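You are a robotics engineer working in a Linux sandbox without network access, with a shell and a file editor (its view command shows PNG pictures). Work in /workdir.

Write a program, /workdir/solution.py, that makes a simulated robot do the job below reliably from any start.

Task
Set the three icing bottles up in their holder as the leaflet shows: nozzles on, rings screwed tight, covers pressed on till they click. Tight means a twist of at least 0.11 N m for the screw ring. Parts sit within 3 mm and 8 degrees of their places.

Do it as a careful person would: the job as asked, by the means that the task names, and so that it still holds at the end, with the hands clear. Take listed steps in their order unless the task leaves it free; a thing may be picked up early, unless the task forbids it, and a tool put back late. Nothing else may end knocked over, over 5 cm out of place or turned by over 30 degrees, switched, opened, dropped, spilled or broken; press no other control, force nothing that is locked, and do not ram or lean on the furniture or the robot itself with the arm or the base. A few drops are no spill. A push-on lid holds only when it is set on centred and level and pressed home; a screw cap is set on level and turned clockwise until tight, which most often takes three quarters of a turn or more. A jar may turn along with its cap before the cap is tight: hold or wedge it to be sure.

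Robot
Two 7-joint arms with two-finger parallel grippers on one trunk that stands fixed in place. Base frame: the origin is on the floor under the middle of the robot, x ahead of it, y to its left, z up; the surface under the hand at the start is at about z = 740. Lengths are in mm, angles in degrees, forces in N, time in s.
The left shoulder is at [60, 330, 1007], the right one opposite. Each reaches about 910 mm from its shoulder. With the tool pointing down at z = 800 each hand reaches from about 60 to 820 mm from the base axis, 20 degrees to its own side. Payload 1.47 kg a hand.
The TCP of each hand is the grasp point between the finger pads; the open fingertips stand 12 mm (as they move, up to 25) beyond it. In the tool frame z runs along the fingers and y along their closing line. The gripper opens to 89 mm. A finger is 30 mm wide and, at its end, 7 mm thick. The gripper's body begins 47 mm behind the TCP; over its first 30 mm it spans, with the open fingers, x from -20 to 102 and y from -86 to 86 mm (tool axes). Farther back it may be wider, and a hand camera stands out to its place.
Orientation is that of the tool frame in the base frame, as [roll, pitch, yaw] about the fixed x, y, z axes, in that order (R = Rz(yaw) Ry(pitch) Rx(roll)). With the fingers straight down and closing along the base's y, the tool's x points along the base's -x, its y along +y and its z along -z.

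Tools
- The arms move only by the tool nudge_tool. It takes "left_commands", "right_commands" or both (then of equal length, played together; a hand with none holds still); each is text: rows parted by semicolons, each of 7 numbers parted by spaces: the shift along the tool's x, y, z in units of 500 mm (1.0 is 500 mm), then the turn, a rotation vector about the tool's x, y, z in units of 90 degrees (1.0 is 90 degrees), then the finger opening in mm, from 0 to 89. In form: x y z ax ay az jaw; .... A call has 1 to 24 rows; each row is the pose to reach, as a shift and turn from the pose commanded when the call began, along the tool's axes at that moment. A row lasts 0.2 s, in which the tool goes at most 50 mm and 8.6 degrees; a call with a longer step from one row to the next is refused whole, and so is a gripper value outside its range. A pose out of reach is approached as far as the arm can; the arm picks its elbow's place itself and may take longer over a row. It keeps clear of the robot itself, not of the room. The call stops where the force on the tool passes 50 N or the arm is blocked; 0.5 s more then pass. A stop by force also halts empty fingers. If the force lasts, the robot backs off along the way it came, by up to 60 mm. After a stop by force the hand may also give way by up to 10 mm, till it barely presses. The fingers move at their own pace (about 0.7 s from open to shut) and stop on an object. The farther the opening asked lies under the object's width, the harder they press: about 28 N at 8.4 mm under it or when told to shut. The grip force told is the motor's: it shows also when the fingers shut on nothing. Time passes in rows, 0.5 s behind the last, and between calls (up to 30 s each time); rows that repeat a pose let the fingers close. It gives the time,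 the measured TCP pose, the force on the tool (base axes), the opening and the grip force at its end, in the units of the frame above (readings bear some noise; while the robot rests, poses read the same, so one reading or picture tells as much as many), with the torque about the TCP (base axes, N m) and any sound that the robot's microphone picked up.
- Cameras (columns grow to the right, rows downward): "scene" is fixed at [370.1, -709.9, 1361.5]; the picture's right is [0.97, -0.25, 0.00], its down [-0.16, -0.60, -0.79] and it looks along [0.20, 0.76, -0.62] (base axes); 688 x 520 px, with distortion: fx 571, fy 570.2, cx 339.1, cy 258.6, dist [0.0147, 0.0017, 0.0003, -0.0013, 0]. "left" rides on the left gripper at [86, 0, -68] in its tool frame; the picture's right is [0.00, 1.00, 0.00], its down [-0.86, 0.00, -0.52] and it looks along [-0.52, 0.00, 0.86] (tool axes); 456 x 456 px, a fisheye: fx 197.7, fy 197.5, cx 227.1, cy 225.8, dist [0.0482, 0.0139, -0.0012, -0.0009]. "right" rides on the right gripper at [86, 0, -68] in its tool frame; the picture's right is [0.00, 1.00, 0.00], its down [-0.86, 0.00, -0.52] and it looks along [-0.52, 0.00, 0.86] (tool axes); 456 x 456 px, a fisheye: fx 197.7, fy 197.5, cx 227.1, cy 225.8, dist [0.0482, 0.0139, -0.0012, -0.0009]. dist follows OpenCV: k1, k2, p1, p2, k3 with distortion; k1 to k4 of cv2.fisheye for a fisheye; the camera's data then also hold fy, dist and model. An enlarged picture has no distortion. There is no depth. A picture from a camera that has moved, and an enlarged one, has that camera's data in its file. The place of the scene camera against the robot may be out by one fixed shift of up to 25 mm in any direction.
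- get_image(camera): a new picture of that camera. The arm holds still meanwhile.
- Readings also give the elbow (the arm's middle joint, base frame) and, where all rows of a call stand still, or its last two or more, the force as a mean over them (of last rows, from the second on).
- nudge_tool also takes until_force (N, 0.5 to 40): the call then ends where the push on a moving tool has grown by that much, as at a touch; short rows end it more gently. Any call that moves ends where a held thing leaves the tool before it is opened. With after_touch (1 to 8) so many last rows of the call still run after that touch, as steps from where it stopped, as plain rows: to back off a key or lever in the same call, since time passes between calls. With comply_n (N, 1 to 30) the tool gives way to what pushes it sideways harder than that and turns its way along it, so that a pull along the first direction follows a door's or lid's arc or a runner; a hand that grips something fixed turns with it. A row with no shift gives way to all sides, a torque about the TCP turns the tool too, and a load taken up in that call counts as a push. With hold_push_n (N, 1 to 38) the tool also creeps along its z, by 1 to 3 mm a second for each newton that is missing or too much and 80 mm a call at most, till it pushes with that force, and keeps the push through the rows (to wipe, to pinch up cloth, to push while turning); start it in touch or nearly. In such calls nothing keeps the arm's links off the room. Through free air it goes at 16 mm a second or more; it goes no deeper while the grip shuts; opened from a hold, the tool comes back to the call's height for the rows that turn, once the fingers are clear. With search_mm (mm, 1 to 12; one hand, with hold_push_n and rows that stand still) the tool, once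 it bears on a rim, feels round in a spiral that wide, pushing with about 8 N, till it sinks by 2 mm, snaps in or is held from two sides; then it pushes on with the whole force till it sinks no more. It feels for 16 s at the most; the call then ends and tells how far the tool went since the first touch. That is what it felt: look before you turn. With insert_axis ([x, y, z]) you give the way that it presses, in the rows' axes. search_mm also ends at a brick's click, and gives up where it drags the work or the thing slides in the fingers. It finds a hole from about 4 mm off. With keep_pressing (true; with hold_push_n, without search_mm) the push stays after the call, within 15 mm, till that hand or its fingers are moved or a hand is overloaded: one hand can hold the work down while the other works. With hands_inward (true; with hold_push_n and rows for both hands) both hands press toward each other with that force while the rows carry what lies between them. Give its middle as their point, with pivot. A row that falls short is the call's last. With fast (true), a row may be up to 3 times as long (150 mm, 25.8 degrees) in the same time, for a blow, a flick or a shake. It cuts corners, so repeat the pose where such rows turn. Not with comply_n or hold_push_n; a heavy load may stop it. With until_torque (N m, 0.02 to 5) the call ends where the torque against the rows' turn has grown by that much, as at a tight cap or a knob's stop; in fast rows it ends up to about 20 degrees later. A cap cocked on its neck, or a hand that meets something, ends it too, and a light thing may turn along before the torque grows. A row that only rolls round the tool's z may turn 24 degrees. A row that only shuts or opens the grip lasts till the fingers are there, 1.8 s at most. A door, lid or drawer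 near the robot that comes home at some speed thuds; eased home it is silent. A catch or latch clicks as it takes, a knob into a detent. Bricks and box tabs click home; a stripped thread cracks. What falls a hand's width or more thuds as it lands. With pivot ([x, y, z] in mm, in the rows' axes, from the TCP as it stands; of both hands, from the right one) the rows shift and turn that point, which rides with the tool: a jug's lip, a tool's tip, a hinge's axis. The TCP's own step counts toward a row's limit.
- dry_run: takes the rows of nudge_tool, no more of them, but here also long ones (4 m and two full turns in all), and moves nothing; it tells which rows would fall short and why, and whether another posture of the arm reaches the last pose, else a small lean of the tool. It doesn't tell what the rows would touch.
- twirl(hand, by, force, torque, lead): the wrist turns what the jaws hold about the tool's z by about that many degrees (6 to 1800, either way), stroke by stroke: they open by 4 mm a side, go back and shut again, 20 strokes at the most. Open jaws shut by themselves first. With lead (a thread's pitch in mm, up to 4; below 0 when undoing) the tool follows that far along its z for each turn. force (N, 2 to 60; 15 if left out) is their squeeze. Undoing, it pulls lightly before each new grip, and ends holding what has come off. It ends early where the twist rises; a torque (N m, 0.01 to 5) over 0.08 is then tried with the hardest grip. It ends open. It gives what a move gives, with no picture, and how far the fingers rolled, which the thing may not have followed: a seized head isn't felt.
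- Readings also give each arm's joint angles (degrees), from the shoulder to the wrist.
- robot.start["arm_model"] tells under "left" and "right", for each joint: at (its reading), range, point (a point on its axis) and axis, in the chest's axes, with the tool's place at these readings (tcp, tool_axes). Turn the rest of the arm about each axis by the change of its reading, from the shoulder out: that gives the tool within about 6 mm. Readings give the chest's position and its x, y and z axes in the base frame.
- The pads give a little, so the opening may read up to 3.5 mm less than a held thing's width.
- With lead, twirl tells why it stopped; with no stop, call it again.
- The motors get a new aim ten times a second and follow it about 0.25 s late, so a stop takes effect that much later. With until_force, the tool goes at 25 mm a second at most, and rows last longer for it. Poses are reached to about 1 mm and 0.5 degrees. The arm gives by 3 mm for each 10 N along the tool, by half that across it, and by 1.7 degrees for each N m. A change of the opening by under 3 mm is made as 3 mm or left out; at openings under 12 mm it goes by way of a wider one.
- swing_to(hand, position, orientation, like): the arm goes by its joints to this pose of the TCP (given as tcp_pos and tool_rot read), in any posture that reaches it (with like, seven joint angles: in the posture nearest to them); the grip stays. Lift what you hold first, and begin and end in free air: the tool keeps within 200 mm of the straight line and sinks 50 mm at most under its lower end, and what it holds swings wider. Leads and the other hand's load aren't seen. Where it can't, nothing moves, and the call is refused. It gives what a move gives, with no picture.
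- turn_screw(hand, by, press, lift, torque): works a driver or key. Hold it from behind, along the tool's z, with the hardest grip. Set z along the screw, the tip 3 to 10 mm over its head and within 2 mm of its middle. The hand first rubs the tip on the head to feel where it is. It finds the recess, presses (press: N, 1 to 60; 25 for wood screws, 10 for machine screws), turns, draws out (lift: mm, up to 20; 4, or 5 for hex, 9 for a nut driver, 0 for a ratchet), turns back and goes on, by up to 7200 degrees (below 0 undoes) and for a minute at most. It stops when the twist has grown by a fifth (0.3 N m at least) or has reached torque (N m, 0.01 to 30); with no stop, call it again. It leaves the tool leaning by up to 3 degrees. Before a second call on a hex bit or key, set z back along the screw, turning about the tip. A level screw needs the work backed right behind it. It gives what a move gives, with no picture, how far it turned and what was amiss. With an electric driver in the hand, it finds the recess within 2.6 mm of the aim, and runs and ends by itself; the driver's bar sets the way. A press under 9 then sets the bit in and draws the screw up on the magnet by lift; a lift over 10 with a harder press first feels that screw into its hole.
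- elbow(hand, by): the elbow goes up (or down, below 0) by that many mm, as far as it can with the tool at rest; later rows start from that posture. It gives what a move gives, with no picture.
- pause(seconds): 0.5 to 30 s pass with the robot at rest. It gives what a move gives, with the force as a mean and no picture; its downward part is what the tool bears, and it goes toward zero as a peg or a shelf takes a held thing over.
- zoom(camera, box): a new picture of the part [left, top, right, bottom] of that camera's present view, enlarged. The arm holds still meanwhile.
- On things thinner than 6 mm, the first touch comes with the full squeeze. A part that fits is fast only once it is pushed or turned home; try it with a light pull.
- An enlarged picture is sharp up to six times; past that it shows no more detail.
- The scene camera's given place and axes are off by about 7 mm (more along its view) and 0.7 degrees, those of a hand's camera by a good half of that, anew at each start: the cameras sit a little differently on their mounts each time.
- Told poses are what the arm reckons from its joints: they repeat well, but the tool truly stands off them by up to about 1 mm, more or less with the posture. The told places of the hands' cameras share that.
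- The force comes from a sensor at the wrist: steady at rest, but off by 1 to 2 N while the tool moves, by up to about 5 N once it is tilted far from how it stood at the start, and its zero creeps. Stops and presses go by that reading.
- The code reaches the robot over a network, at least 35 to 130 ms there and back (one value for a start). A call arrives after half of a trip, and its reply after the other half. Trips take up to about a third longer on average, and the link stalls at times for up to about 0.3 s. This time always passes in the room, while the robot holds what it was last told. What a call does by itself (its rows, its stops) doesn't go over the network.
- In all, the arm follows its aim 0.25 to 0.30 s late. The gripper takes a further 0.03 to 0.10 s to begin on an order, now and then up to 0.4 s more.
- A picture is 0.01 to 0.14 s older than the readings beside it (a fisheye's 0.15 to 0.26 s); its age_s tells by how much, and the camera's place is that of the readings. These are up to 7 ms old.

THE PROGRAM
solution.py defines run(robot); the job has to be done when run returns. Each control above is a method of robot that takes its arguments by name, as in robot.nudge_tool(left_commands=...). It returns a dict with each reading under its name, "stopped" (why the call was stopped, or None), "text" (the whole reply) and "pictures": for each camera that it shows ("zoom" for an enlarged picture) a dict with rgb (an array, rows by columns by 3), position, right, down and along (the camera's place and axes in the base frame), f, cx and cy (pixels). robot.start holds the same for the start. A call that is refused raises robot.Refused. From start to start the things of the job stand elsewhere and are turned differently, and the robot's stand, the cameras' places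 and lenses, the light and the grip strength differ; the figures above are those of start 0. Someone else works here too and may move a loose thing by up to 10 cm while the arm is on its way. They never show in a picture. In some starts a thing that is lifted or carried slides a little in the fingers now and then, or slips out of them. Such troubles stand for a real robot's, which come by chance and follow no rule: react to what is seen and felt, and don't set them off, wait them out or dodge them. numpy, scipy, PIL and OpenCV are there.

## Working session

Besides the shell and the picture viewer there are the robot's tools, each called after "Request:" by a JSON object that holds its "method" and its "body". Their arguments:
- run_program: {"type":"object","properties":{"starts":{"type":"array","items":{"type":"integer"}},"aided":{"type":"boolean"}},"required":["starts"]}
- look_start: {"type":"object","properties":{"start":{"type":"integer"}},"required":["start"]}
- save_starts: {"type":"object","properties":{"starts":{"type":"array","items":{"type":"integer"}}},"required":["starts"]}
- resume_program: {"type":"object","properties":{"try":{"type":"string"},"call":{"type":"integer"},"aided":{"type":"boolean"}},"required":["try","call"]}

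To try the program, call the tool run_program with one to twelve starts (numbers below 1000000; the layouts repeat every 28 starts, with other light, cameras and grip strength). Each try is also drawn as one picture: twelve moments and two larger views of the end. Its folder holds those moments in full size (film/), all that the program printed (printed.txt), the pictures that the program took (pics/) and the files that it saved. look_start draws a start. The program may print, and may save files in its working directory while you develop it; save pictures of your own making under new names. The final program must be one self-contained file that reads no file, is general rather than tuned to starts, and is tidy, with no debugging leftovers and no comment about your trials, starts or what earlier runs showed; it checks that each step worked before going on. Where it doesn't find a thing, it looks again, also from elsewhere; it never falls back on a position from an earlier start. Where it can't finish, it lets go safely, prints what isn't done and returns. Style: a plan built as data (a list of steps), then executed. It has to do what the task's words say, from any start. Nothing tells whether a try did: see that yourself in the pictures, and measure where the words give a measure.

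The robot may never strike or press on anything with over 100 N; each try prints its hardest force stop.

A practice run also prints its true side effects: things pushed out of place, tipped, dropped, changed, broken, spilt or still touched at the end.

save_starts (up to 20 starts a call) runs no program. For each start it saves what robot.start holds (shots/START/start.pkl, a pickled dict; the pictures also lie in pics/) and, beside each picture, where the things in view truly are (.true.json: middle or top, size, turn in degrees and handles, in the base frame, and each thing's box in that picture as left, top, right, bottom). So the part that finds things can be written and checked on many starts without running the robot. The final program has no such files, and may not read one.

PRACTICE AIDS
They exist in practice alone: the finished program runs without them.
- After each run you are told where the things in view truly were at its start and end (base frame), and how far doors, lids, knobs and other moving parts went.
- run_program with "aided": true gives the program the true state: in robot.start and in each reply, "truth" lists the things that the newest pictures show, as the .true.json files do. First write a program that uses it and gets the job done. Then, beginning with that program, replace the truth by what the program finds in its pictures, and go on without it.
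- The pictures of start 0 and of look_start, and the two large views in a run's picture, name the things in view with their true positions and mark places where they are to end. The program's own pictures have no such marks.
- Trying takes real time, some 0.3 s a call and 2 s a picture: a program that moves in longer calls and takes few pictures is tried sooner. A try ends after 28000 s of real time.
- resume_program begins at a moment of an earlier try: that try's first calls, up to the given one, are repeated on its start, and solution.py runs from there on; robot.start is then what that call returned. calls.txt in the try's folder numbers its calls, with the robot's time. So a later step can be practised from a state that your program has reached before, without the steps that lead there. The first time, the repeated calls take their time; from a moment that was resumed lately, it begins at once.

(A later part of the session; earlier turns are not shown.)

```bash
cd /workdir && python3 dev/rep.py 033 | head -150
```

```text
##### 033_start133 END calls=617 sim=988 real=1675
 gaps 0.5 0.6 0.4 -0.5 1.8 0.4 0.3 -0.5 0.4 4.2 1.1 2.0 -0.4 1.4 3.1 1.3 -0.7 -1.1 | costs 3 3 5 5 5 6 5 41* 10 6 25* 11 13 10 | Fside 8
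 twist <0/310> .03 .03 .03 .03 .07 <0/320> .18 || <0/320> .02 .00 .02 .02 .15 <0/320> .25 || <0/310> .03 .03 .02 .02 .09 <0/310> .23
 weak ['#28 refind round nozzle 0.37', '#46 refind round nozzle 0.29', '#80 refind round nozzle 0.34', '#227 refind blue ring 0.37']
   #287 mount(blue ring) refit_held() sup=0.60 moved=[0.2, 0.7, 4.9] tool=[3.6, 0.3, -3.5] turn=[0.0, 0.3, -0.0] err=[-0.0, 0.8, 3.8] ttilt=91
   #362 screw(blue ring) STOP stopped in row 2 (left hand): the torque grew by the amount asked; the commanded pose is n 
   #431 screw(green ring) STOP stopped in row 2 (right hand): the torque grew by the amount asked; the commanded pose is  
##### 033_start134 END calls=645 sim=945 real=1745
 gaps 33.7 -0.4 -0.2 1.5 -2.0 -0.6 0.6 0.5 0.3 1.2 0.8 0.5 1.7 -0.5 2.2 3.1 -1.1 0.3 | costs 4 6 4 6* 16 13 5 6 17 6 15 25* 11 11 | Fside 7
 twist <0/310> .02 .03 .02 .02 .08 <0/310> .18 || <0/310> .02 .01 .02 .00 .08 <0/310> .20 || <0/320> .04 - .02 .03 .11 <0/320> .18
 weak ['#69 refind round nozzle 0.36', '#87 refind red ring 0.28', '#87 refind red cover 0.35', '#87 refind green ring 0.37', '#208 refind green cover 0.35']
   #39 mount(red bottle) refit_held() sup=0.31 moved=[-9.5, -2.6, -3.6] tool=[-10.2, -0.2, 3.6] turn=[-0.2, 0.5, 0.0] err=[-5.2, -1.2, 15.7] ttilt=2
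   #42 mount(red bottle) #42 67.5 nudge l n=2 d=[-0.0, 0.0, 0.0] a=[0.0, 0.0, 0.0] j=0 {'hold_push_n': 8, 'search_mm': 4} p= [674.3, 62.9, 836.1] [179.3, 0.6, 14.0] F= [-1.3, 
   #42 mount(red bottle) STOP stopped in row 2 (left hand): it sank and bears again, or is held from two sides; the comm 
   #44 mount(red bottle) refit_held() sup=0.54 moved=[-1.8, 0.3, -15.7] tool=[3.0, -0.6, 15.9] turn=[0.4, -5.1, 0.0] err=[-1.2, 0.5, -0.4] ttilt=5
   #103 TROUBLE mount(round nozzle):  refind(round nozzle) the round nozzle is not where it was 0.32
   #464 mount(red cover) -> low_way(red cover) None
   #465 mount(red cover) REFUSED swing_to it found no way there; nothing moved {'hand': 'right', 'position': [653.685392480953, 65.37272692316905, 1023.8646376262991], 'orient
   #465 mount(red cover) REFUSED swing_to it found no way there; nothing moved {'hand': 'right', 'position': [698.8426962404765, -88.36363653841548, 996.1323188131496], 'orien
   #465 mount(red cover) REFUSED swing_to it found no way there; nothing moved {'hand': 'right', 'position': [721.4213481202382, -165.23181826920774, 982.2661594065748], 'orie
   #466 mount(red cover) REFUSED swing_to it found no way there; nothing moved {'hand': 'right', 'position': [698.8426962404765, -88.36363653841548, 996.1323188131496], 'orien
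   #470 mount(red cover) refit_held() sup=0.50 moved=[-0.3, 0.8, -1.1] tool=[-1.2, -0.3, 0.5] turn=[-0.1, -3.6, 0.7] err=[0.9, -0.5, 1.8] ttilt=5
   #578 mount(blue cover) refit_held() sup=0.44 moved=[-1.9, -0.3, -0.7] tool=[0.8, -0.8, 1.1] turn=[0.0, 7.4, -0.1] err=[0.5, -0.4, -1.3] ttilt=7
##### 033_start135 END calls=632 sim=956 real=1821
 gaps -0.1 -0.3 0.5 -0.9 0.4 0.6 -0.9 2.4 4.8 2.2 0.5 1.0 -2.3 -0.5 -0.8 3.0 2.5 -0.2 | costs 3 4 3 5 5 5 41* 9 7 10 10 11 25* 10 | Fside 8
 twist <0/320> .01 .00 .01 .01 .10 <0/320> .26 || <0/310> - - .01 .02 .09 <0/310> .24 || <0/320> .01 .01 .01 .00 .07 <0/320> .23
 weak ['#29 refind round nozzle 0.35', '#82 refind round nozzle 0.35', '#99 refind star nozzle 0.36', '#203 refind red ring 0.37', '#203 refind blue ring 0.23', '#495 refind green cover 0.34']
   #214 mount(red ring) refit_held() sup=0.55 moved=[-1.4, 1.5, 5.0] tool=[2.7, 0.0, -4.5] turn=[-0.3, -0.5, 0.2] err=[-1.2, 1.6, 4.7] ttilt=90
   #234 mount(red ring) #234 365.0 nudge r n=2 d=[0.0, 0.0, 0.0] a=[0.0, -0.0, -0.0] j=0 {'hold_push_n': 8, 'search_mm': 4} p= [590.4, 152.8, 851.5] [175.4, -84.3, -10.5] F= 
   #288 screw(red ring) STOP stopped in row 2 (left hand): the torque grew by the amount asked; the commanded pose is n 
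   #363 screw(blue ring) STOP stopped in row 2 (left hand): the torque grew by the amount asked; the commanded pose is n 
   #503 mount(green cover) refit_held() sup=0.19 moved=[0.4, -0.1, 0.1] tool=[0.4, 0.1, 0.0] turn=[0.0, -0.1, -0.1] err=[6.3, 0.6, -1.6] ttilt=96
##### 033_start136 END calls=710 sim=1089 real=1897
 gaps -0.6 -1.7 0.0 -1.2 1.0 -1.4 -1.7 -1.6 0.6 0.7 1.1 0.9 -0.5 1.8 0.7 -0.9 0.5 -0.7 | costs 5 4 3 6 7* 16 15 5 5 6 7 26* 10 30 11 10 | Fside 8
 twist <0/310> .01 .00 .03 .01 .07 <0/310> .26 || <0/320> .01 .02 .02 .01 .10 <0/320> .22 || <0/310> .02 .01 .03 .00 .09 <0/310> .24
 weak ['#46 refind round nozzle 0.33', '#82 refind round nozzle 0.34', '#99 refind blue ring 0.26', '#548 refind blue cover 0.26']
   #148 take_stock() track_down(star nozzle)
   #148 take_stock() -> perches(star nozzle) False mounted=False like=0.14 tilt=False err=[-1.2, 0.3, -0.5] ttilt=102
   #179 mount(star nozzle) refit_held() sup=0.37 moved=[-3.6, 1.4, -4.5] tool=[-7.4, -0.6, 4.5] turn=[0.0, -29.5, -0.1] err=[6.1, -1.4, -7.5] ttilt=1
   #179 TROUBLE mount(star nozzle):  carry(19.0) the star nozzle can't be put down from this grip 
   #183 take_stock() refit_held() sup=0.49 moved=[2.7, 0.3, -6.3] tool=[3.4, -0.0, -2.0] turn=[-0.2, 29.7, 0.5] err=[-4.0, 0.8, -5.0] ttilt=73
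   #183 TROUBLE take_stock():  carry(20) the star nozzle can't be put down from this grip 
   #238 mount(star nozzle) refit_held() sup=0.33 moved=[1.7, 0.0, -0.8] tool=[-0.9, -0.5, 1.3] turn=[0.0, 0.5, -0.2] err=[2.4, -0.6, -2.4] ttilt=2
   #330 screw(red ring) STOP stopped in row 2 (left hand): the torque grew by the amount asked; the commanded pose is n 
   #405 screw(blue ring) STOP stopped in row 2 (right hand): the torque grew by the amount asked; the commanded pose is  
   #474 screw(green ring) STOP stopped in row 2 (right hand): the torque grew by the amount asked; the commanded pose is  
   #617 mount(green cover) STOP stopped in row 7 (left hand): the held thing left the tool; the commanded pose is now the  
   #617 TROUBLE mount(green cover):  carry(39.0) the green cover is not in the fingers as it should be 
##### 033_start137 END calls=568 sim=881 real=1454
 gaps 0.6 -0.5 0.3 -0.6 -0.3 0.5 0.1 0.9 2.4 0.5 -0.8 1.3 2.5 -1.1 | costs 4 3 9 6 6 5 7 10 7 10 13 12 | Fside 8
 twist <0/310> .03 .00 .00 .00 .12 <0/310> .23 || <0/320> .01 .00 .02 .01 .08 <0/320> .25 || <0/310> .02 .01 - .01 .12 <0/310> .24
 weak ['#29 refind star nozzle 0.36']
   #250 screw(red ring) STOP stopped in row 2 (left hand): the torque grew by the amount asked; the commanded pose is n 
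   #268 mount(blue ring) #268 422.0 nudge l n=2 d=[-0.0, 0.0, 0.0] a=[-0.0, -0.0, -0.0] j=0 {'hold_push_n': 8, 'search_mm': 4} p= [588.5, 7.9, 858.3] [-179.3, -1.2, -75.4] F= 
   #331 screw(blue ring) STOP stopped in row 2 (left hand): the torque grew by the amount asked; the commanded pose is n 
   #400 screw(green ring) STOP stopped in row 2 (right hand): the torque grew by the amount asked; the commanded pose is  
   #439 mount(blue cover) refit_held() sup=0.60 moved=[-5.2, -0.8, 1.1] tool=[4.3, -0.7, -3.2] turn=[-0.2, -0.2, -0.3] err=[-2.9, 0.6, 0.2] ttilt=95
   #456 mount(blue cover) STOP stopped in row 11 (right hand): the held thing left the tool; the commanded pose is now th 
   #456 TROUBLE mount(blue cover):  carry(20) the blue cover is not in the fingers as it should be 
   #507 mount(blue cover) #507 806.5 nudge l n=2 d=[0.0, 0.0, 0.0] a=[0.0, -0.0, 0.0] j=0 {'hold_push_n': 8, 'search_mm': 4} p= [579.5, 7.7, 864.5] [-177.6, 85.2, -179.7] F= [-
##### 033_start138 END calls=941 sim=1444 real=2407
 gaps 0.3 0.1 0.6 -0.4 1.5 -2.2 2.4 0.8 1.3 0.6 0.9 0.2 -1.4 3.1 0.9 3.5 -0.3 | costs 3 6 11 8 7 19 7 7 11 11 24 25* 25* 14 | Fside 6
 twist <0/310> - .01 .02 .01 .07 <0/310> .27 || <25/100> - .00 .03 .02 .00 .03 .00 - .00 .02 - .01 - .01 .10 <25/100> .23 || <35/90> .01 .00 - .03 .08 <35/90> || <35/90> .01 .05 .02 .01 .03 .03 - - .02 .02 .08 <35/90> .15 .25
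 weak ['#80 refind round nozzle 0.35', '#129 refind grass nozzle 0.3']
   #176 mount(grass nozzle) refit_held() sup=0.48 moved=[-2.9, 3.7, 1.5] tool=[2.1, 0.9, -5.7] turn=[-0.0, 4.4, 0.6] err=[-3.0, 3.4, 1.9] ttilt=4
   #179 mount(grass nozzle) #179 288.4 nudge l n=2 d=[-0.0, -0.0, 0.0] a=[0.0, 0.0, -0.0] j=0 {'hold_push_n': 8, 'search_mm': 4} p= [811.6, 110.4, 855.8] [-7.8, -86.1, 128.8] F= 
   #443 screw(blue ring) STOP stopped in row 5 (left hand): the torque grew by the amount asked; the commanded pose is n 
   #523 screw(green ring) high by 5.0
   #523 TROUBLE screw(green ring):  screw(green ring) the green ring stands too high 
   #697 screw(green ring) STOP stopped in row 4 (left hand): the torque grew by the amount asked; the commanded pose is n 
   #823 TROUBLE mount(green cover):  carry(20) the green cover can't be put down from this grip 
   #878 mount(green cover) refit_held() sup=0.69 moved=[0.7, -0.8, 3.0] tool=[1.6, -0.3, -2.9] turn=[0.4, 0.5, -0.3] err=[-0.6, -0.6, 2.5] ttilt=97
##### 033_start139 END calls=657 sim=1053 real=1948
 gaps -0.4 0.0 -0.2 -0.3 0.3 -0.3 0.9 1.3 -0.2 0.5 1.7 1.4 -0.3 1.5 1.3 3.7 -0.6 -0.7 | costs 4 3 5 6 5 7 8 10 6 41* 9 26* 10 12 11 | Fside 9
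 twist <0/320> .03 .01 .01 .01 .09 <0/320> .19 || <0/310> .02 .01 .03 .04 .17 <0/310> .23 || <0/310> .03 .02 .02 .03 .11 <0/310> .24
 weak ['#80 refind round nozzle 0.35']
   #39 mount(red bottle) refit_held() sup=0.56 moved=[0.2, 0.2, -3.2] tool=[0.2, -0.0, 3.2] turn=[0.3, -0.3, 0.0] err=[0.3, -0.2, 0.3] ttilt=0
   #134 TROUBLE mount(red ring):  refind(red ring) the red ring is not where it was 0.09
   #244 screw(red ring) STOP stopped in row 2 (right hand): the torque grew by the amount asked; the commanded pose is  
   #314 screw(blue ring) STOP stopped in row 2 (left hand): the torque grew by the amount asked; the commanded pose is n 
   #469 screw(green ring) STOP stopped in row 2 (left hand): the torque grew by the amount asked; the commanded pose is n 
   #504 mount(red cover) refit_held() sup=0.70 moved=[-0.1, -1.2, -1.8] tool=[-1.0, 0.8, 1.8] turn=[0.5, 4.1, 0.8] err=[3.2, -0.3, 1.1] ttilt=180
   #577 mount(red cover) #577 945.2 nudge l n=2 d=[0.0, -0.0, 0.0] a=[-0.0, 0.0, -0.0] j=0 {'hold_push_n': 8, 'search_mm': 4} p= [610.6, -17.3, 865.8] [-175.9, 84.9, 78.3] F= 
##### 033_start140 END calls=581 sim=882 real=1566
 gaps -0.2 -0.2 -0.1 -0.6 1.1 -0.7 0.6 0.5 0.7 2.6 -2.7 -0.1 2.2 2.2 2.6 -0.8 | costs 5 5 3 5 5 8 6 6 5 10 26* 10 10 | Fside 8
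 twist <0/320> .01 .01 .02 .01 .11 <0/320> .17 || <0/320> .01 .00 .02 .00 .10 <0/320> .27 || <0/320> .01 .01 .01 .02 .08 <0/320> .26
 weak ['#29 refind red bottle 0.35', '#100 refind round nozzle 0.36', '#118 refind round nozzle 0.37']
   #29 TROUBLE mount(red bottle):  refind(blue bottle) the blue bottle is not where it was 0.44
   #312 screw(blue ring) STOP stopped in row 2 (right hand): the torque grew by the amount asked; the commanded pose is  
   #385 screw(green ring) STOP stopped in row 2 (right hand): the torque grew by the amount asked; the commanded pose is  
   #404 mount(red cover) #404 627.1 nudge r n=2 d=[0.0, 0.0, 0.0] a=[0.0, 0.0, 0.0] j=0 {'hold_push_n': 8, 'search_mm': 4} p= [555.1, 57.7, 868.5] [170.7, 84.7, 140.5] F= [0.8
   #519 mount(blue cover) #519 811.2 nudge l n=2 d=[0.0, 0.0, 0.0] a=[0.0, 0.0, -0.0] j=0 {'hold_push_n': 8, 'search_mm': 4} p= [571.3, -36.2, 863.7] [172.1, 86.2, -172.6] F= [
   #519 mount(blue cover) STOP stopped in row 2 (left hand): it sank and bears again, or is held from two sides; the comm 
##### 033_start141 END calls=672 sim=992 real=1785
 gaps 0.3 -0.7 0.3 -0.5 -0.3 0.2 0.7 0.1 1.6 1.0 -0.6 -1.4 -1.1 1.3 1.4 -0.3 | costs 5 4 5 8 6 14 6 7 22 14 11 11 25* 10 | Fside 8
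 twist <0/320> .03 .02 .01 .01 .09 <0/320> .25 || <0/310> .03 .02 .01 .02 .08 <0/310> .19 || <0/310> .01 .01 .01 .01 .09 <0/310> .25
 weak ['#126 refind round nozzle 0.32']
   #53 mount(blue bottle) STOP stopped in row 6 (right hand): the held thing left the tool; the commanded pose is now the 
   #53 TROUBLE mount(blue bottle):  carry(35.0) the blue bottle is not in the fingers as it should be 
   #257 screw(red ring) STOP stopped in row 2 (left hand): the torque grew by the amount asked; the commanded pose is n 
   #267 mount(blue ring) -> low_way(blue ring) None
   #276 mount(blue ring) -> pushing(blue ring) right cost=10 lean=0 shift=[111.3, -19.6, 0.0]
   #480 screw(green ring) STOP stopped in row 2 (right hand): the torque grew by the amount asked; the commanded pose is  
##### 033_start142 END calls=602 sim=912 real=1575
 gaps 0.4 -1.2 -0.1 0.4 -0.0 -0.4 0.8 2.6 0.1 -0.4 2.0 1.5 -1.3 -1.0 -0.6 | costs 5 5 5 5 5 6 8 6 5 26* 10 19 12 | Fside 7
 twist <0/310> .01 .01 .01 .02 .08 <0/310> .19 || <0/320> .01 .02 - .02 .07 <0/320> .19 || <0/310> .02 .03 .02 .01 .11 <0/310> .18
 weak ['#63 refind round nozzle 0.35', '#119 refind round nozzle 0.33', '#121 refind round nozzle 0.37', '#508 refind red cover 0.35']
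   #83 TROUBLE mount(round nozzle):  refind(round nozzle) the round nozzle is not where it was 0.09
   #146 mount(star nozzle) refit_held() sup=0.34 moved=[-1.1, 0.5, -0.1] tool=[-0.9, 0.6, 0.1] turn=[-0.1, -0.4, 0.0] err=[0.2, -0.5, -0.2] ttilt=1
   #262 mount(blue ring) #262 400.7 nudge l n=2 d=[0.0, 0.0, 0.0] a=[0.0, 0.0, -0.0] j=0 {'hold_push_n': 8, 'search_mm': 4} p= [605.2, 10.0, 857.5] [-179.7, -1.1, -75.1] F= [0
   #327 screw(blue ring) STOP stopped in row 2 (left hand): the torque grew by the amount asked; the commanded pose is n 
   #442 mount(red cover) -> pushing(red cover) right cost=9 lean=0 shift=[85.0, 0.0, 0.0]
   #517 mount(red cover) refit_held() sup=0.52 moved=[-3.1, 0.4, 2.8] tool=[3.2, 1.2, -4.1] turn=[0.0, 4.2, -0.4] err=[-2.5, 0.4, 1.6] ttilt=4
##### 033_start143 END calls=800 sim=1231 real=2185
 gaps 0.0 0.9 -0.1 -0.5 -0.7 0.9 1.1 2.0 0.4 4.9 1.3 1.4 0.6 0.8 -0.4 0.3 2.0 -1.0 1.1 | costs 4 3 5 5 5 8 8 11* 11* 17 46* 9 8 5 19 26* 11 11 | Fside 8
 twist <0/310> .02 .00 .01 .01 .07 <0/310> .24 || <0/310> .04 .03 .02 .01 .06 <0/320> .25 || <0/320> .02 - .02 .03 .06 <0/320> .23
 weak ['#64 refind green cover 0.35', '#82 refind round nozzle 0.35', '#125 refind round nozzle 0.37', '#127 refind round nozzle 0.37']
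   #87 TROUBLE mount(round nozzle):  take(round nozzle) the round nozzle is not in the fingers as it should be 
   #167 mount(grass nozzle) STOP stopped in row 4 (left hand): the held thing left the tool; the commanded pose is now the  HEARD thud
   #167 mount(grass nozzle) HEARD thud
   #167 TROUBLE mount(grass nozzle):  carry(19.0) the grass nozzle is not in the fingers as it should be 
   #202 take_stock() track_down(grass nozzle)
   #202 take_stock() -> perches(grass nozzle) False mounted=False like=0.25 tilt=False
   #210 TROUBLE mount(grass nozzle):  take(grass nozzle) the grass nozzle is not in the fingers as it should be 
   #245 take_stock() track_down(grass nozzle)
   #245 take_stock() -> perches(grass nozzle) False mounted=False like=0.24 tilt=False
   #276 mount(grass nozzle) refit_held() sup=0.47 moved=[-5.7, -1.6, 1.3] tool=[1.9, 0.1, -5.6] turn=[-0.0, -0.8, 0.3] err=[-3.5, -1.2, 0.4] ttilt=1
   #312 mount(red ring) refit_held() sup=0.67 moved=[-4.1, -0.3, 1.8] tool=[-0.4, -0.0, -4.3] turn=[0.7, 0.8, 1.2] err=[-2.1, -0.1, 0.3] ttilt=180
   #317 mount(red ring) -> pushing(red ring) left cost=9 lean=0 shift=[69.0, 0.0, 0.0]
   #374 mount(red ring) refit_held() sup=0.53 moved=[-0.6, 0.8, 5.0] tool=[3.6, 0.5, -3.6] turn=[0.3, -0.0, -0.2] err=[-0.3, 0.9, 5.6] ttilt=90
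   #535 screw(blue ring) STOP stopped in row 2 (right hand): the torque grew by the amount asked; the commanded pose is  
   #604 screw(green ring) STOP stopped in row 2 (right hand): the torque grew by the amount asked; the commanded pose is  
   #657 mount(blue cover) refit_held() sup=0.74 moved=[1.2, -0.5, -0.6] tool=[0.9, -0.4, 2.5] turn=[-0.2, 3.7, -0.3] err=[2.1, -2.3, 0.1] ttilt=179
   #662 mount(blue cover) -> pushing(blue cover) right cost=8 lean=0 shift=[72.4, -26.3, 0.0]
   #736 mount(blue cover) refit_held() sup=0.52 moved=[-1.6, 0.6, -4.7] tool=[4.8, 0.3, -0.7] turn=[0.0, 1.5, -0.3] err=[1.8, -0.1, -2.2] ttilt=1
##### 033_start144 END calls=733 sim=1092 real=1947
 gaps 0.6 0.4 -0.4 0.3 1.5 1.6 1.2 0.9 3.3 0.9 3.5 -1.4 -0.6 1.6 3.4 -1.3 | costs 3 5 5 7 9 7 5 9 9 8 11 12 25* 10 | Fside 7
 twist <0/310> .02 .02 .01 .01 .12 <0/310> .25 || <0/320> .00 .02 .02 .00 .10 <0/320> .24 || <0/310> .00 .02 .02 .03 .06 .08 <0/310> .17 <0/310>
 weak ['#109 refind round nozzle 0.33', '#449 refind red ring 0.27']
   #39 mount(red bottle) refit_held() sup=0.59 moved=[-1.0, 0.6, -5.0] tool=[-1.0, -0.6, 5.0] turn=[-0.0, 0.0, -0.0] err=[-2.3, 1.4, -0.4] ttilt=0
   #54 mount(blue bottle) STOP stopped in row 6 (left hand): the held thing left the tool; the commanded pose is now the  
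   #54 TROUBLE mount(blue bottle):  carry(35.0) the blue bottle is not in the fingers as it should be 
   #171 mount(grass nozzle) refit_held() sup=0.45 moved=[1.3, 2.2, 3.5] tool=[2.6, -0.1, -3.5] turn=[-0.1, -0.0, -0.0] err=[0.2, 1.4, 1.1] ttilt=0
   #256 screw(red ring) STOP stopped in row 2 (left hand): the torque grew by the amount asked; the commanded pose is n 
   #339 screw(blue ring) STOP stopped in row 2 (left hand): the torque grew by the amount asked; the commanded pose is n 
   #359 mount(green ring) #359 558.0 nudge r n=2 d=[-0.0, 0.0, 0.0] a=[0.0, -0.0, 0.0] j=0 {'hold_push_n': 8, 'search_mm': 4} p= [664.0, -77.9, 861.1] [179.6, 12.0, -75.1] F= [
   #433 screw(green ring) STOP stopped in row 2 (right hand): the torque grew by the amount asked; the commanded pose is  
   PRESS == press(red cover) [call 493, t=734]
   #516 mount(blue cover) refit_held() sup=0.72 moved=[-2.4, 0.9, 5.1] tool=[3.3, 0.5, -4.6] turn=[-1.1, 0.4, -1.9] err=[-0.9, 0.5, 3.5] ttilt=2
   #521 mount(blue cover) -> pushing(blue cover) right cost=12 lean=0 shift=[131.0, -23.1, 0.0]
```

```bash
cd /workdir && wc -l src/* && cat src/f_job.py
```

```text
   89 src/a_head.py
  243 src/b_shapes.py
  348 src/c_vision.py
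   59 src/d_arm.py
  319 src/d_plan.py
  141 src/e_rig.py
  566 src/f_job.py
 1765 total


# ---------------------------------------------------------------- the job

TINTS = {"round": "silver", "star": "gold", "grass": "black"}
# Heights over a bottle's base: where a part comes to rest, and where it hovers, clear of what it goes
# onto. Then how far fastening draws it down.
SEATS = {"bottle": 0.0, "ring": 85.0, "cover": 98.0, **dict.fromkeys(TINTS, 92.0)}
HOVERS = {"bottle": 35.0, "ring": 137.0, "cover": 137.0, **dict.fromkeys(TINTS, 111.0)}
TRAVEL = {"ring": 7.5, "cover": 1.0}
# For the survey: the x, heading and lean of the hand, and the x that it looks at.
STATIONS = [(420, -160, 0, 440), (670, -160, 0, 700), (660, 0, 10, 730), (470, 0, 0, 440)]
# For screwing: the hold, the push that keeps the bottle from turning, the longest stroke, the whole
# turn allowed, and the torque that ends the stage. Tight is 0.11 N m.
RUNNING_DOWN = (HOLDS["ring"], 15, 320, 2200, 0.06)
TIGHTENING = (COLLAR, 37, 30, 450, 0.17)
MOST_TORQUE = 0.25
PITCH = 2.0
HEADROOM = 55.0
RECOGNISED = 0.27


class Job:
    """What is known of the things, and the actions on them. One hand works while the other waits."""

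    def __init__(self, robot):
        self.rig = Rig(robot)
        self.holder = Part("holder", "wooden", None)
        self.stacks = {colour: [Part(kind, colour, TINTS.get(kind, colour))
                                for kind in ("bottle", NOZZLE_OF[colour], "ring", "cover")] for colour in COLOURS}
        self.parts = {(part.kind, part.colour): part for stack in self.stacks.values() for part in stack}
        self.planner = Planner(self.rig.arms, [self.holder, *self.parts.values()])
        self.hand = self.held = self.grip = None
        self.surveys, self.surveyed, self.inspected = 0, False, False

    @property
    def tool(self):
        return self.rig.pose(self.hand)

    @property
    def joints(self):
        return self.rig.read(self.hand, "joint angles")

    def seat(self, part):
        if part.kind == "bottle":
            return pose_of(place(self.holder.pose, Holder.holes[part.colour]))
        return pose_of(self.stacks[part.colour][0].pose[:3, 3] + (SEATS[part.kind] - part.sunk) * UP)

    def stack_with(self, part):
        """The part and, if it is mounted, all else on its bottle."""
        return [other for other in self.stacks[part.colour] if other.mounted] if part.mounted else [part]

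    def shift_to(self, thing, pose):
        """Notes that a thing is seen at this pose, and its stack with it. Heights stay as they are known."""
        thing.pose = shifted(pose, (thing.pose[2, 3] - pose[2, 3]) * UP)
        for other in self.stack_with(thing):
            other.pose = shifted(other.pose, (pose[:3, 3] - other.pose[:3, 3]) * (1, 1, 0))

    # ---- moving about

    def go(self, *goals, **options):
        stopped = self.rig.move(self.hand, *goals, **options)
        self.check_hold()
        if stopped and "until_force" not in options:
            raise Trouble(f"the arm was stopped: {stopped}")

    def check_hold(self):
        """Keeps track of the part in the hand, and notices when it is gone."""
        part = self.held
        if part:
            part.pose = self.tool @ np.linalg.inv(self.grip)
            if abs(self.rig.read(self.hand, "grip_width") / HOLDS[part.kind].width - 1) > 0.22:
                self.held = None
                part.lose()
                raise Trouble(f"the {part} is not in the fingers as it should be")

    def overhead(self, pose, joints, headroom):
        """A stance over the pose, or a little nearer, with the arm and its load above all things."""
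        arm, hang = self.rig.arms[self.hand], 0.0
        if self.held:
            hang = pose[2, 3] - place(pose @ np.linalg.inv(self.grip), self.held.shape.hull)[:, 2].min()
        lift = self.planner.lifts(self.hand, pose[None], joints[None], hang, self.held)[0] + headroom
        inward = unit((arm.shoulder - pose[:3, 3]) * (1, 1, 0))
        poses = [shifted(pose, max(lift, 0) * UP + pull * inward) for pull in range(0, 101, 25)]
        postures, reached = arm.inverse(poses, np.tile(joints, (len(poses), 1)))
        return Stance(self.hand, poses[reached.argmax()], postures[reached.argmax()])

    def rise(self):
        way = [self.overhead(self.tool, self.joints, headroom).pose for headroom in (0, HEADROOM)]
        if way[1][2, 3] > self.tool[2, 3] + 3:
            self.go(*way)

    def park(self):
        self.rise()
        goal = park_pose(self.rig.arms[self.hand])
        if length(goal[:3, 3] - self.tool[:3, 3]) > 10:
            self.rig.swing(self.hand, goal)

    def engage(self, hand):
        if hand != self.hand:
            self.hand = HANDS[hand == "left"]
            self.park()
            self.hand = hand

    def travel(self, stance):
        """Brings the hand high over the stance; gives the pose from which it goes straight down."""
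        self.engage(stance.hand)
        self.rise()
        via = self.overhead(stance.pose, stance.joints, HEADROOM)
        self.rig.swing(self.hand, via.pose, via.joints)
        self.check_hold()
        if length(self.tool[:3, 3] - via.pose[:3, 3]) > 8:
            raise Trouble("the arm did not arrive")
        return self.overhead(stance.pose, stance.joints, 0).pose

    def carry(self, goal, height):
        """Carries the held part to this height over the goal."""
        stance = self.planner.putting(self.hand, self.held, self.grip, goal, LEEWAY)
        if not np.isfinite(stance.cost):
            raise Trouble(f"the {self.held} can't be put down from this grip")
        hover = replace(stance, pose=shifted(stance.pose, height * UP))
        way = self.planner.low_way(Stance(self.hand, self.tool, self.joints), hover, self.held)
        if way:
            self.go(way[0])
            self.go(*way[1:])
        if way and self.planner.arm_clear(self.hand, stance.pose, self.joints, self.held):
            self.go(hover.pose)
        else:
            self.go(self.travel(stance), hover.pose)

    # ---- looking

    def look(self, thing, margin=20):
        return self.rig.look(self.hand, thing.middle, thing.shape.size + margin)

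    def survey(self):
        """Looks over the whole table with both hands, from other places each time."""
        jitter = place(turn(z=137 * self.surveys), (30 * min(self.surveys, 1), 0, 0))
        self.surveys += 1
        views = []
        for hand in HANDS if self.hand != "right" else HANDS[::-1]:
            self.engage(hand)
            self.rise()
            side = self.rig.arms[hand].side
            for x, heading, lean, aim in STATIONS:
                self.rig.swing(hand, tool_pose(jitter + (x, 10 + 200 * side, 1030), heading * side, lean))
                views += [self.rig.look(hand, np.array([aim, 10 + y * side, TABLE + 10]), 175) for y in (80, 320)]
                if self.holder.pose is not None:
                    views.append(self.rig.look(hand, self.holder.middle + 70 * UP, 140))
        self.understand(views)

    def understand(self, views):
        """Finds out from the pictures of a survey where everything is."""
        self.locate_holder(views)
        for stack in self.stacks.values():
            for part in [part for part in stack[::-1] if part.mounted]:
                if self.sits(part, views) if part.sunk else self.perches(part, views):
                    break
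                part.lose()
        lost = self.locate_loose(views)
        self.calibrate(views, (3, 2, 1, 0.5))
        for part in lost:
            if part.lost_at is not None and not self.lies(part, views):
                self.track_down(part, views)
        self.planner.note_bounds()
        self.surveyed = True

    def calibrate(self, views, reaches):
        """Fits the known things, and how the cameras sit on their mounts, to all pictures at once."""
        marks = [thing for thing in self.planner.standing() if thing is self.stack_with(thing)[-1]]
        covered = [thing for thing in self.planner.standing() if thing not in marks]
        fit(marks, ON_TABLE, views, reaches, covered, camera_play=3)
        for mark in marks:
            self.shift_to(mark, mark.pose)

    def locate_holder(self, views):
        """Finds the holder and what else is easy to see, with cameras that may be well off."""
        holder, mounted = self.holder, [part for part in self.parts.values() if part.mounted]
        holder.pose = find_holder(holder, views, mounted)
        for part in mounted:
            part.pose = self.seat(part)
        if self.planner.standing() == [holder]:
            find_all([part for part in self.parts.values() if part.kind in ("bottle", "ring")], views, [holder],
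                     0.15, slack=SLACK)
        self.calibrate(views, (14, 10, 5, 2, 1, 0.5))
        if likeness(holder, views, mounted) < RECOGNISED:
            for correction in self.rig.corrections.values():
                correction[:] = np.eye(4)
            raise Trouble("the holder was not found")

    def lies(self, part, views):
        """Whether the pictures leave no doubt that the part lies where it is thought to."""
        return part.pose is not None and likeness(part, views, self.planner.standing(part)) > 0.33

    def locate_loose(self, views):
        """Keeps the parts that lie where they did, and searches the table for the others, which it gives."""
        lost = [part for part in self.parts.values() if not part.mounted and not self.lies(part, views)]
        for part in lost:
            part.lose()
        if self.surveys == 1:
            find_all(lost, views, self.planner.standing(), 0.3)
        find_all([part for part in lost if part.pose is None], views, self.planner.standing(), 0.22, upset=True)
        return lost

    def track_down(self, part, views):
        """Looks for a part that doesn't plainly lie on the table: on its bottle, then on the holder.
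        There it goes by outline alone, since metal mirrors the wood."""
        due = next(other for other in self.stacks[part.colour] if not other.mounted)
        if part is not due or not self.perches(part, views):
            for found in find_all([replace(part, tint=None)], views, self.planner.standing(part), RECOGNISED,
                                  upset=True, places=lambda *_: place(self.holder.pose, Holder.top_spots)):
                part.pose = found.pose

    def sits(self, part, views):
        """Whether the pictures show a mounted part in its seat."""
        seat = self.seat(part)
        heights = np.arange(-TRAVEL["ring"], 1) + part.sunk if part.sunk and not part.fastened else [0]
        score, pose = refit(replace(part, pose=seat), [shifted(seat, z * UP) for z in heights], shift_table(5, 1),
                            freedom((1, 1, 0), (0, 0, 0)), views, self.planner.standing(part))
        if score > RECOGNISED:
            part.sunk, part.pose = part.sunk + seat[2, 3] - pose[2, 3], pose
            self.shift_to(part, pose)
        return score > RECOGNISED

    def perches(self, part, views):
        """Whether the pictures show the part on or about its seat. It counts as mounted only if it
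        stands straight and low enough."""
        others, seat, nozzle = self.planner.standing(part), self.seat(part), self.stacks[part.colour][1]
        slants = [shifted(seat, tilt / 4 * UP) @ turn(z=heading) @ turn(y=tilt)
                  for tilt, heading in product((10, 24), range(0, 360, 45))]
        trial = replace(part, pose=seat)
        trial.pose = refit(trial, [seat, *slants], shift_table(8, 1), ANY_WAY, views, others)[1]
        score = likeness(trial, views, others, 0.5)
        if part.kind == "cover":
            score -= likeness(nozzle, views, [other for other in others if other is not nozzle], 0.5)
        if score > 0.3:
            part.pose = trial.pose
            part.mounted = tilt_of(part.pose) < 6 and length(part.pose[:3, 3] - seat[:3, 3]) < 3.5
        if score > 0.3 and part.mounted:
            part.pose = seat
            self.shift_to(part, pose_of(trial.middle))
        return score > 0.3

    def refind(self, thing, view, allowed=7, least=RECOGNISED):
        """Corrects the place of a thing, which should be about where it was. Gives how much higher
        than it is known to be it seems in this view."""
        stack, ray = self.stack_with(thing), unit(thing.middle - view.eye)
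        from_side, across = thing.mounted and ray[2] > -0.5, unit(np.cross(ray, UP))
        poses, play = swivels(thing, range(-16, 17, 8)), ON_TABLE
        if from_side or thing.fastened:
            poses, play = [shifted(thing.pose, depth * ray) for depth in np.arange(-4.5, 5, 1.5)], IN_SPACE
        score, pose = refit(replace(thing, shape=Pile(stack, thing)) if thing.mounted else thing, poses,
                            shift_table(allowed + 7, 1, across, UP if from_side else np.cross(UP, across)), play,
                            [view], [other for other in self.planner.standing() if other not in stack])
        shift = place(pose, thing.shape.middle) - thing.middle
        if score < least or length(shift) > allowed:
            thing.missed_at.append(thing.middle)
            raise Trouble(f"the {thing} is not where it was")
        self.shift_to(thing, pose)
        return shift[2]

    def refit_held(self, view):
        """Finds how the part sits in the fingers, where it may have slid or turned; gives whether it was
        made out. The fingers hide much of it, so less will do if it is where it was."""
        part, axes = self.held, self.tool[:3, :3]
        pinched = place(part.pose, place(self.grip, 10 * UP) * UP)
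        poses = [turned(part.pose, angle * axes[:, 1], pinched) for angle in range(-120, 121, 5)]
        score, pose = refit(part, poses, shift_table(16, 1, axes[:, 0], axes[:, 2]),
                            freedom((2, 0.5, 2), (1, 2, 1), axes), [view])
        unmoved = length(place(pose, part.shape.hull) - part.points).max() < 2.5
        if made_out := score > (0.12 if unmoved else 0.2):
            part.pose, self.grip = pose, np.linalg.inv(pose) @ self.tool
        return made_out

    def glance(self, thing):
        """From high above, makes sure that a thing and its neighbours are still where they were."""
        view = self.rig.look(self.hand, thing.middle, 150)
        for other in self.planner.standing():
            if other.tint and not other.mounted and not other.misses_near(other.middle) and self.in_sight(other, view):
                self.refind(other, view, least=0.2)

    def in_sight(self, thing, view):
        """Whether most of the thing is in the view and not hidden."""
        seen = view.sample(view.clear, thing.points) > 0.5
        for other in self.planner.standing(thing):
            seen &= ~hidden(other.shape, other.pose, thing.points, view.eye) | (thing.mounted and not other.tint)
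        return seen.mean() > 0.7

    # ---- handling

    def reach(self, part, stance, opening):
        """Brings the fingers down to the part, following it as the pictures show it. Gives how much too
        high they have stopped."""
        offset = np.linalg.inv(part.pose) @ stance.pose
        clear = self.travel(stance)
        if not part.mounted:
            self.glance(part)
        tips = place(stance.pose, [(x, 0, fingertip(opening)) for x in (-15, 15)])
        height = max(other.points[:, 2].max() for other in self.stack_with(part)) + 12 - tips[:, 2].min()
        self.rig.jaws[self.hand] = opening
        self.go(clear, shifted(part.pose @ offset, height * UP))
        view = self.look(part)
        if opening or self.in_sight(part, view):
            self.refind(part, view)
        goal = part.pose @ offset
        self.go(shifted(goal, height * UP))
        self.rig.tare(self.hand)
        self.go(goal, stride=4.8, until_force=6)
        return self.tool[2, 3] - goal[2, 3]

    def take(self, part, stance):
        """Grips the part. Midway between the pads and still on the table, it shows up what is left of
        the camera's error."""
        if self.reach(part, stance, HOLDS[part.kind].opening) > 3:
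            part.missed_at.append(part.middle)
            raise Trouble(f"the fingers met something over the {part}")
        self.rig.grip(self.hand, 0)
        across = self.tool[:3, 1]
        self.held, self.inspected, part.fastened, part.sunk = part, False, False, 0.0
        self.grip = np.linalg.inv(shifted(part.pose, -local(self.tool, part.middle)[1] * across)) @ self.tool
        self.check_hold()
        axes = np.column_stack([np.cross(across, UP), across, UP])
        fit([part], freedom((3, 0.1, 0.2), (0.3, 0.3, 3), axes), [self.look(part)], (3, 2, 1, 0.5, 0.3), camera_play=1)
        self.grip = np.linalg.inv(part.pose) @ self.tool

    def shove(self, part):
        """Pushes a part that can't be gripped where it lies to where it has room."""
        stance, shift = self.planner.pushing(part)
        if self.reach(part, stance, 0) > 3:
            part.missed_at.append(part.middle)
            raise Trouble(f"the fingers met something beside the {part}")
        start = self.tool
        self.go(shifted(start, shift), stride=4.8, until_force=8)
        part.pose = shifted(part.pose, (self.tool - start)[:3, 3])
        self.go(shifted(self.tool, -5 * unit(shift)))
        self.rise()
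        part.lose()
        self.surveyed = False

    def lower(self, goal, height):
        """Lines the held part up over the goal and lowers it till it touches; gives how high it is then."""
        if angle_between(self.held.pose[:3, 2], goal[:3, 2]) > 12:
            self.carry(goal, height)
        now, wanted, origin = self.held.pose[:3, 2], goal[:3, 2], self.held.pose[:3, 3]
        rotvec = unit(np.cross(now, wanted)) * angle_between(now, wanted)
        tool = shifted(turned(self.tool, rotvec, origin), goal[:3, 3] - origin)
        self.go(shifted(tool, height * UP))
        self.rig.tare(self.hand)
        self.go(shifted(tool, -4 * UP), stride=2.4, until_force=4)
        return self.held.pose[2, 3] - goal[2, 3]

    def release(self):
        self.rig.bear(self.hand, 0)
        opening, self.held = HOLDS[self.held.kind].opening, None
        self.rig.grip(self.hand, opening)
        self.rise()

    def lay_down(self, goal):
        part = self.held
        self.carry(goal, 20)
        self.refit_held(self.look(part))
        self.lower(goal, 20)
        self.release()
        part.pose = goal
        view = self.look(part, 60)
        if self.in_sight(part, view):
            self.refind(part, view, 14)

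    def insert(self):
        """Puts the held part into its seat, and makes sure that it is there."""
        part = self.held
        bottle, _, ring, _ = self.stacks[part.colour]
        base = {"bottle": self.holder, "cover": ring}.get(part.kind, bottle)
        height = HOVERS[part.kind] - SEATS[part.kind]
        self.carry(self.seat(part), height)
        for _ in range(3):
            view = self.rig.look(self.hand, part.pose[:3, 3] - 5 * UP, 70)
            if not self.refit_held(view):
                raise Trouble(f"the {part} can't be made out in the fingers")
            higher = self.refind(base, view, 14)
            goal = shifted(self.seat(part), higher * UP)
            if self.settle(goal, self.lower(goal, height)):
                break
            self.rig.bear(self.hand, 0)
            self.go(shifted(self.tool, (goal[2, 3] + height - part.pose[2, 3]) * UP))
        else:
            raise Trouble(f"the {part} does not go into its seat")
        part.mounted = True
        self.release()
        self.shift_to(part, part.pose)
        part.pose = self.seat(part)
        view = self.look(part, 40)
        if self.in_sight(part, view) and not self.sits(part, [view]):
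            raise Trouble(f"the {part} is not seen in its seat")

    def settle(self, goal, gap):
        """Works the held part, which has touched this high over the goal, into it; gives whether it is in.
        A cover that had to feel for its way counts only once it has clicked."""
        part, missed = self.held, gap > 2
        if missed:
            down = -self.tool[2, :3]
            self.rig.play(self.hand, [self.tool] * 2, hold_push_n=8, search_mm=4, insert_axis=down.tolist())
            self.check_hold()
        if abs(part.pose[2, 3] - goal[2, 3]) > 3 and not self.rig.clicked:
            return False
        if part.kind == "cover":
            self.surveyed = self.click_home(part, 22)
            return part.fastened or not missed
        return True

    def click_home(self, cover, push):
        """Presses down with up to this force; a click since the hand came down means that the cover is fast."""
        self.rig.bear(self.hand, push, till_click=True)
        if self.rig.clicked:
            cover.fastened, cover.sunk = True, TRAVEL["cover"]
        return cover.fastened

    def stroke(self, ring, hold, push, angle):
        """Grips the ring, turns it under a push and lets go; gives the torque at the end."""
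        if abs(self.rig.grip(self.hand, 0) - hold.width) > 3:
            raise Trouble(f"the {ring} is not in the fingers as it should be")
        self.rig.bear(self.hand, push)
        limit = self.rig.twist(self.hand, ring.middle) + MOST_TORQUE
        stopped = self.rig.spin(self.hand, angle, ring.middle, until_torque=MOST_TORQUE)
        loaded = limit if stopped else self.rig.twist(self.hand, ring.middle)
        self.rig.bear(self.hand, 0)
        self.rig.grip(self.hand, hold.opening)
        if stopped and "torque" not in stopped:
            raise Trouble(f"the arm was stopped: {stopped}")
        return loaded - self.rig.twist(self.hand, ring.middle)

    def drive(self, ring, hold, push, longest, allowed, wanted):
        """Turns the ring stroke by stroke till the torque is as wanted; gives whether it got there."""
        stance, angle = self.planner.sweep(ring, hold)
        angle = min(angle, longest)
        if self.reach(ring, stance, hold.opening) > 2.5:
            raise Trouble(f"the {ring} stands too high")
        start = self.tool
        for _ in range(int(allowed / angle) + 1):
            if firm := self.stroke(ring, hold, push, angle) > wanted:
                break
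            done = (heading_of(start[:3, 1]) - heading_of(self.tool[:3, 1]) + 10) % 360 - 10
            sinking = min(PITCH * done / 360, TRAVEL["ring"] - ring.sunk)
            ring.sunk += sinking
            ring.pose, start = self.seat(ring), shifted(start, -sinking * UP)
            self.rig.spin(self.hand, -done, ring.middle)
            self.go(start)
        ring.sunk = TRAVEL["ring"]
        ring.pose = self.seat(ring)
        self.rise()
        return firm

    # ---- the actions of the plan

    def mount(self, part):
        """Brings a part to its seat, or first to a place from which it can be brought there."""
        if part.pose is None:
            raise Trouble(f"the {part} was not found")
        seat = self.seat(part)
        route = part.misses_near(part.middle) != 2 and self.planner.route(part, seat)
        if not route:
            return self.shove(part)
        stance, goal = route
        self.take(part, stance)
        return self.insert() if goal is seat else self.lay_down(goal)

    def screw(self, ring):
        """Turns the ring down by its body, then tightens it by its collar."""
        self.drive(ring, *RUNNING_DOWN)
        ring.fastened = self.drive(ring, *TIGHTENING)
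        if not ring.fastened:
            raise Trouble(f"the {ring} does not get tight")

    def press(self, cover):
        """Presses a cover home with the tips of the shut fingers."""
        self.reach(cover, self.planner.sweep(cover, COVER_TOP)[0], 0)
        self.click_home(cover, 36)
        self.rig.bear(self.hand, 0)
        self.rise()
        if not cover.fastened:
            raise Trouble(f"the {cover} does not click")

    def inspect(self, _):
        self.survey()
        self.inspected = True

    def let_go(self):
        """Frees the hand: what it holds goes back onto the table."""
        part = self.held
        if part:
            self.rig.bear(self.hand, 0)
            for goal in islice(self.planner.refuges(self.hand, part, self.grip), 4):
                with suppress(Trouble):
                    self.lay_down(goal)
                if not self.held:
                    return
            raise Trouble(f"the {part} can't be put down")
        if self.hand and self.rig.jaws[self.hand] == 0:
            self.rig.grip(self.hand, self.rig.read(self.hand, "grip_width") + 14)

    def take_stock(self):
        self.let_go()
        self.survey()

    def withdraw(self):
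        self.let_go()
        self.park()


# ---------------------------------------------------------------- the plan

@dataclass(frozen=True)
class Step:
    """An action of the job on a part, and the state that it brings about."""

    action: str
    result: str
    kind: str = None
    colour: str = None

    def __str__(self):
        return " ".join(filter(None, (self.action, self.colour, self.kind)))


PLAN = [
    *(Step("mount", "mounted", "bottle", colour) for colour in COLOURS),
    *(Step("mount", "mounted", NOZZLE_OF[colour], colour) for colour in COLOURS),
    *(Step(action, result, "ring", colour) for colour in COLOURS
      for action, result in (("mount", "mounted"), ("screw", "fastened"))),
    *(Step(action, result, "cover", colour) for colour in COLOURS
      for action, result in (("mount", "mounted"), ("press", "fastened"))),
    Step("inspect", "inspected"),
]
ATTEMPTS = 12


def run(robot):
    job, attempts = Job(robot), Counter()

    def subject(step):
        return job.parts.get((step.kind, step.colour), job)

    def undone():
        return [step for step in PLAN if not getattr(subject(step), step.result)]

    def next_step():
        given_up = {step.colour for step in undone() if attempts[step] >= ATTEMPTS}
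        return next((step for step in undone() if step.colour not in given_up), None)

    def attempt(label, action, *arguments):
        try:
            action(*arguments)
            return True
        except Trouble as trouble:
            print(f"{label}: {trouble}")
            job.surveyed = False
            return False

    while step := next_step():
        if job.surveyed:
            attempts[step] += 1
            attempt(step, getattr(job, step.action), subject(step))
        elif not any(attempt("taking stock", job.take_stock) for _ in range(3)):
            break
    attempt("withdrawing", job.withdraw)
    print("Not done: " + ", ".join(map(str, undone())) if undone() else "All done.")
```

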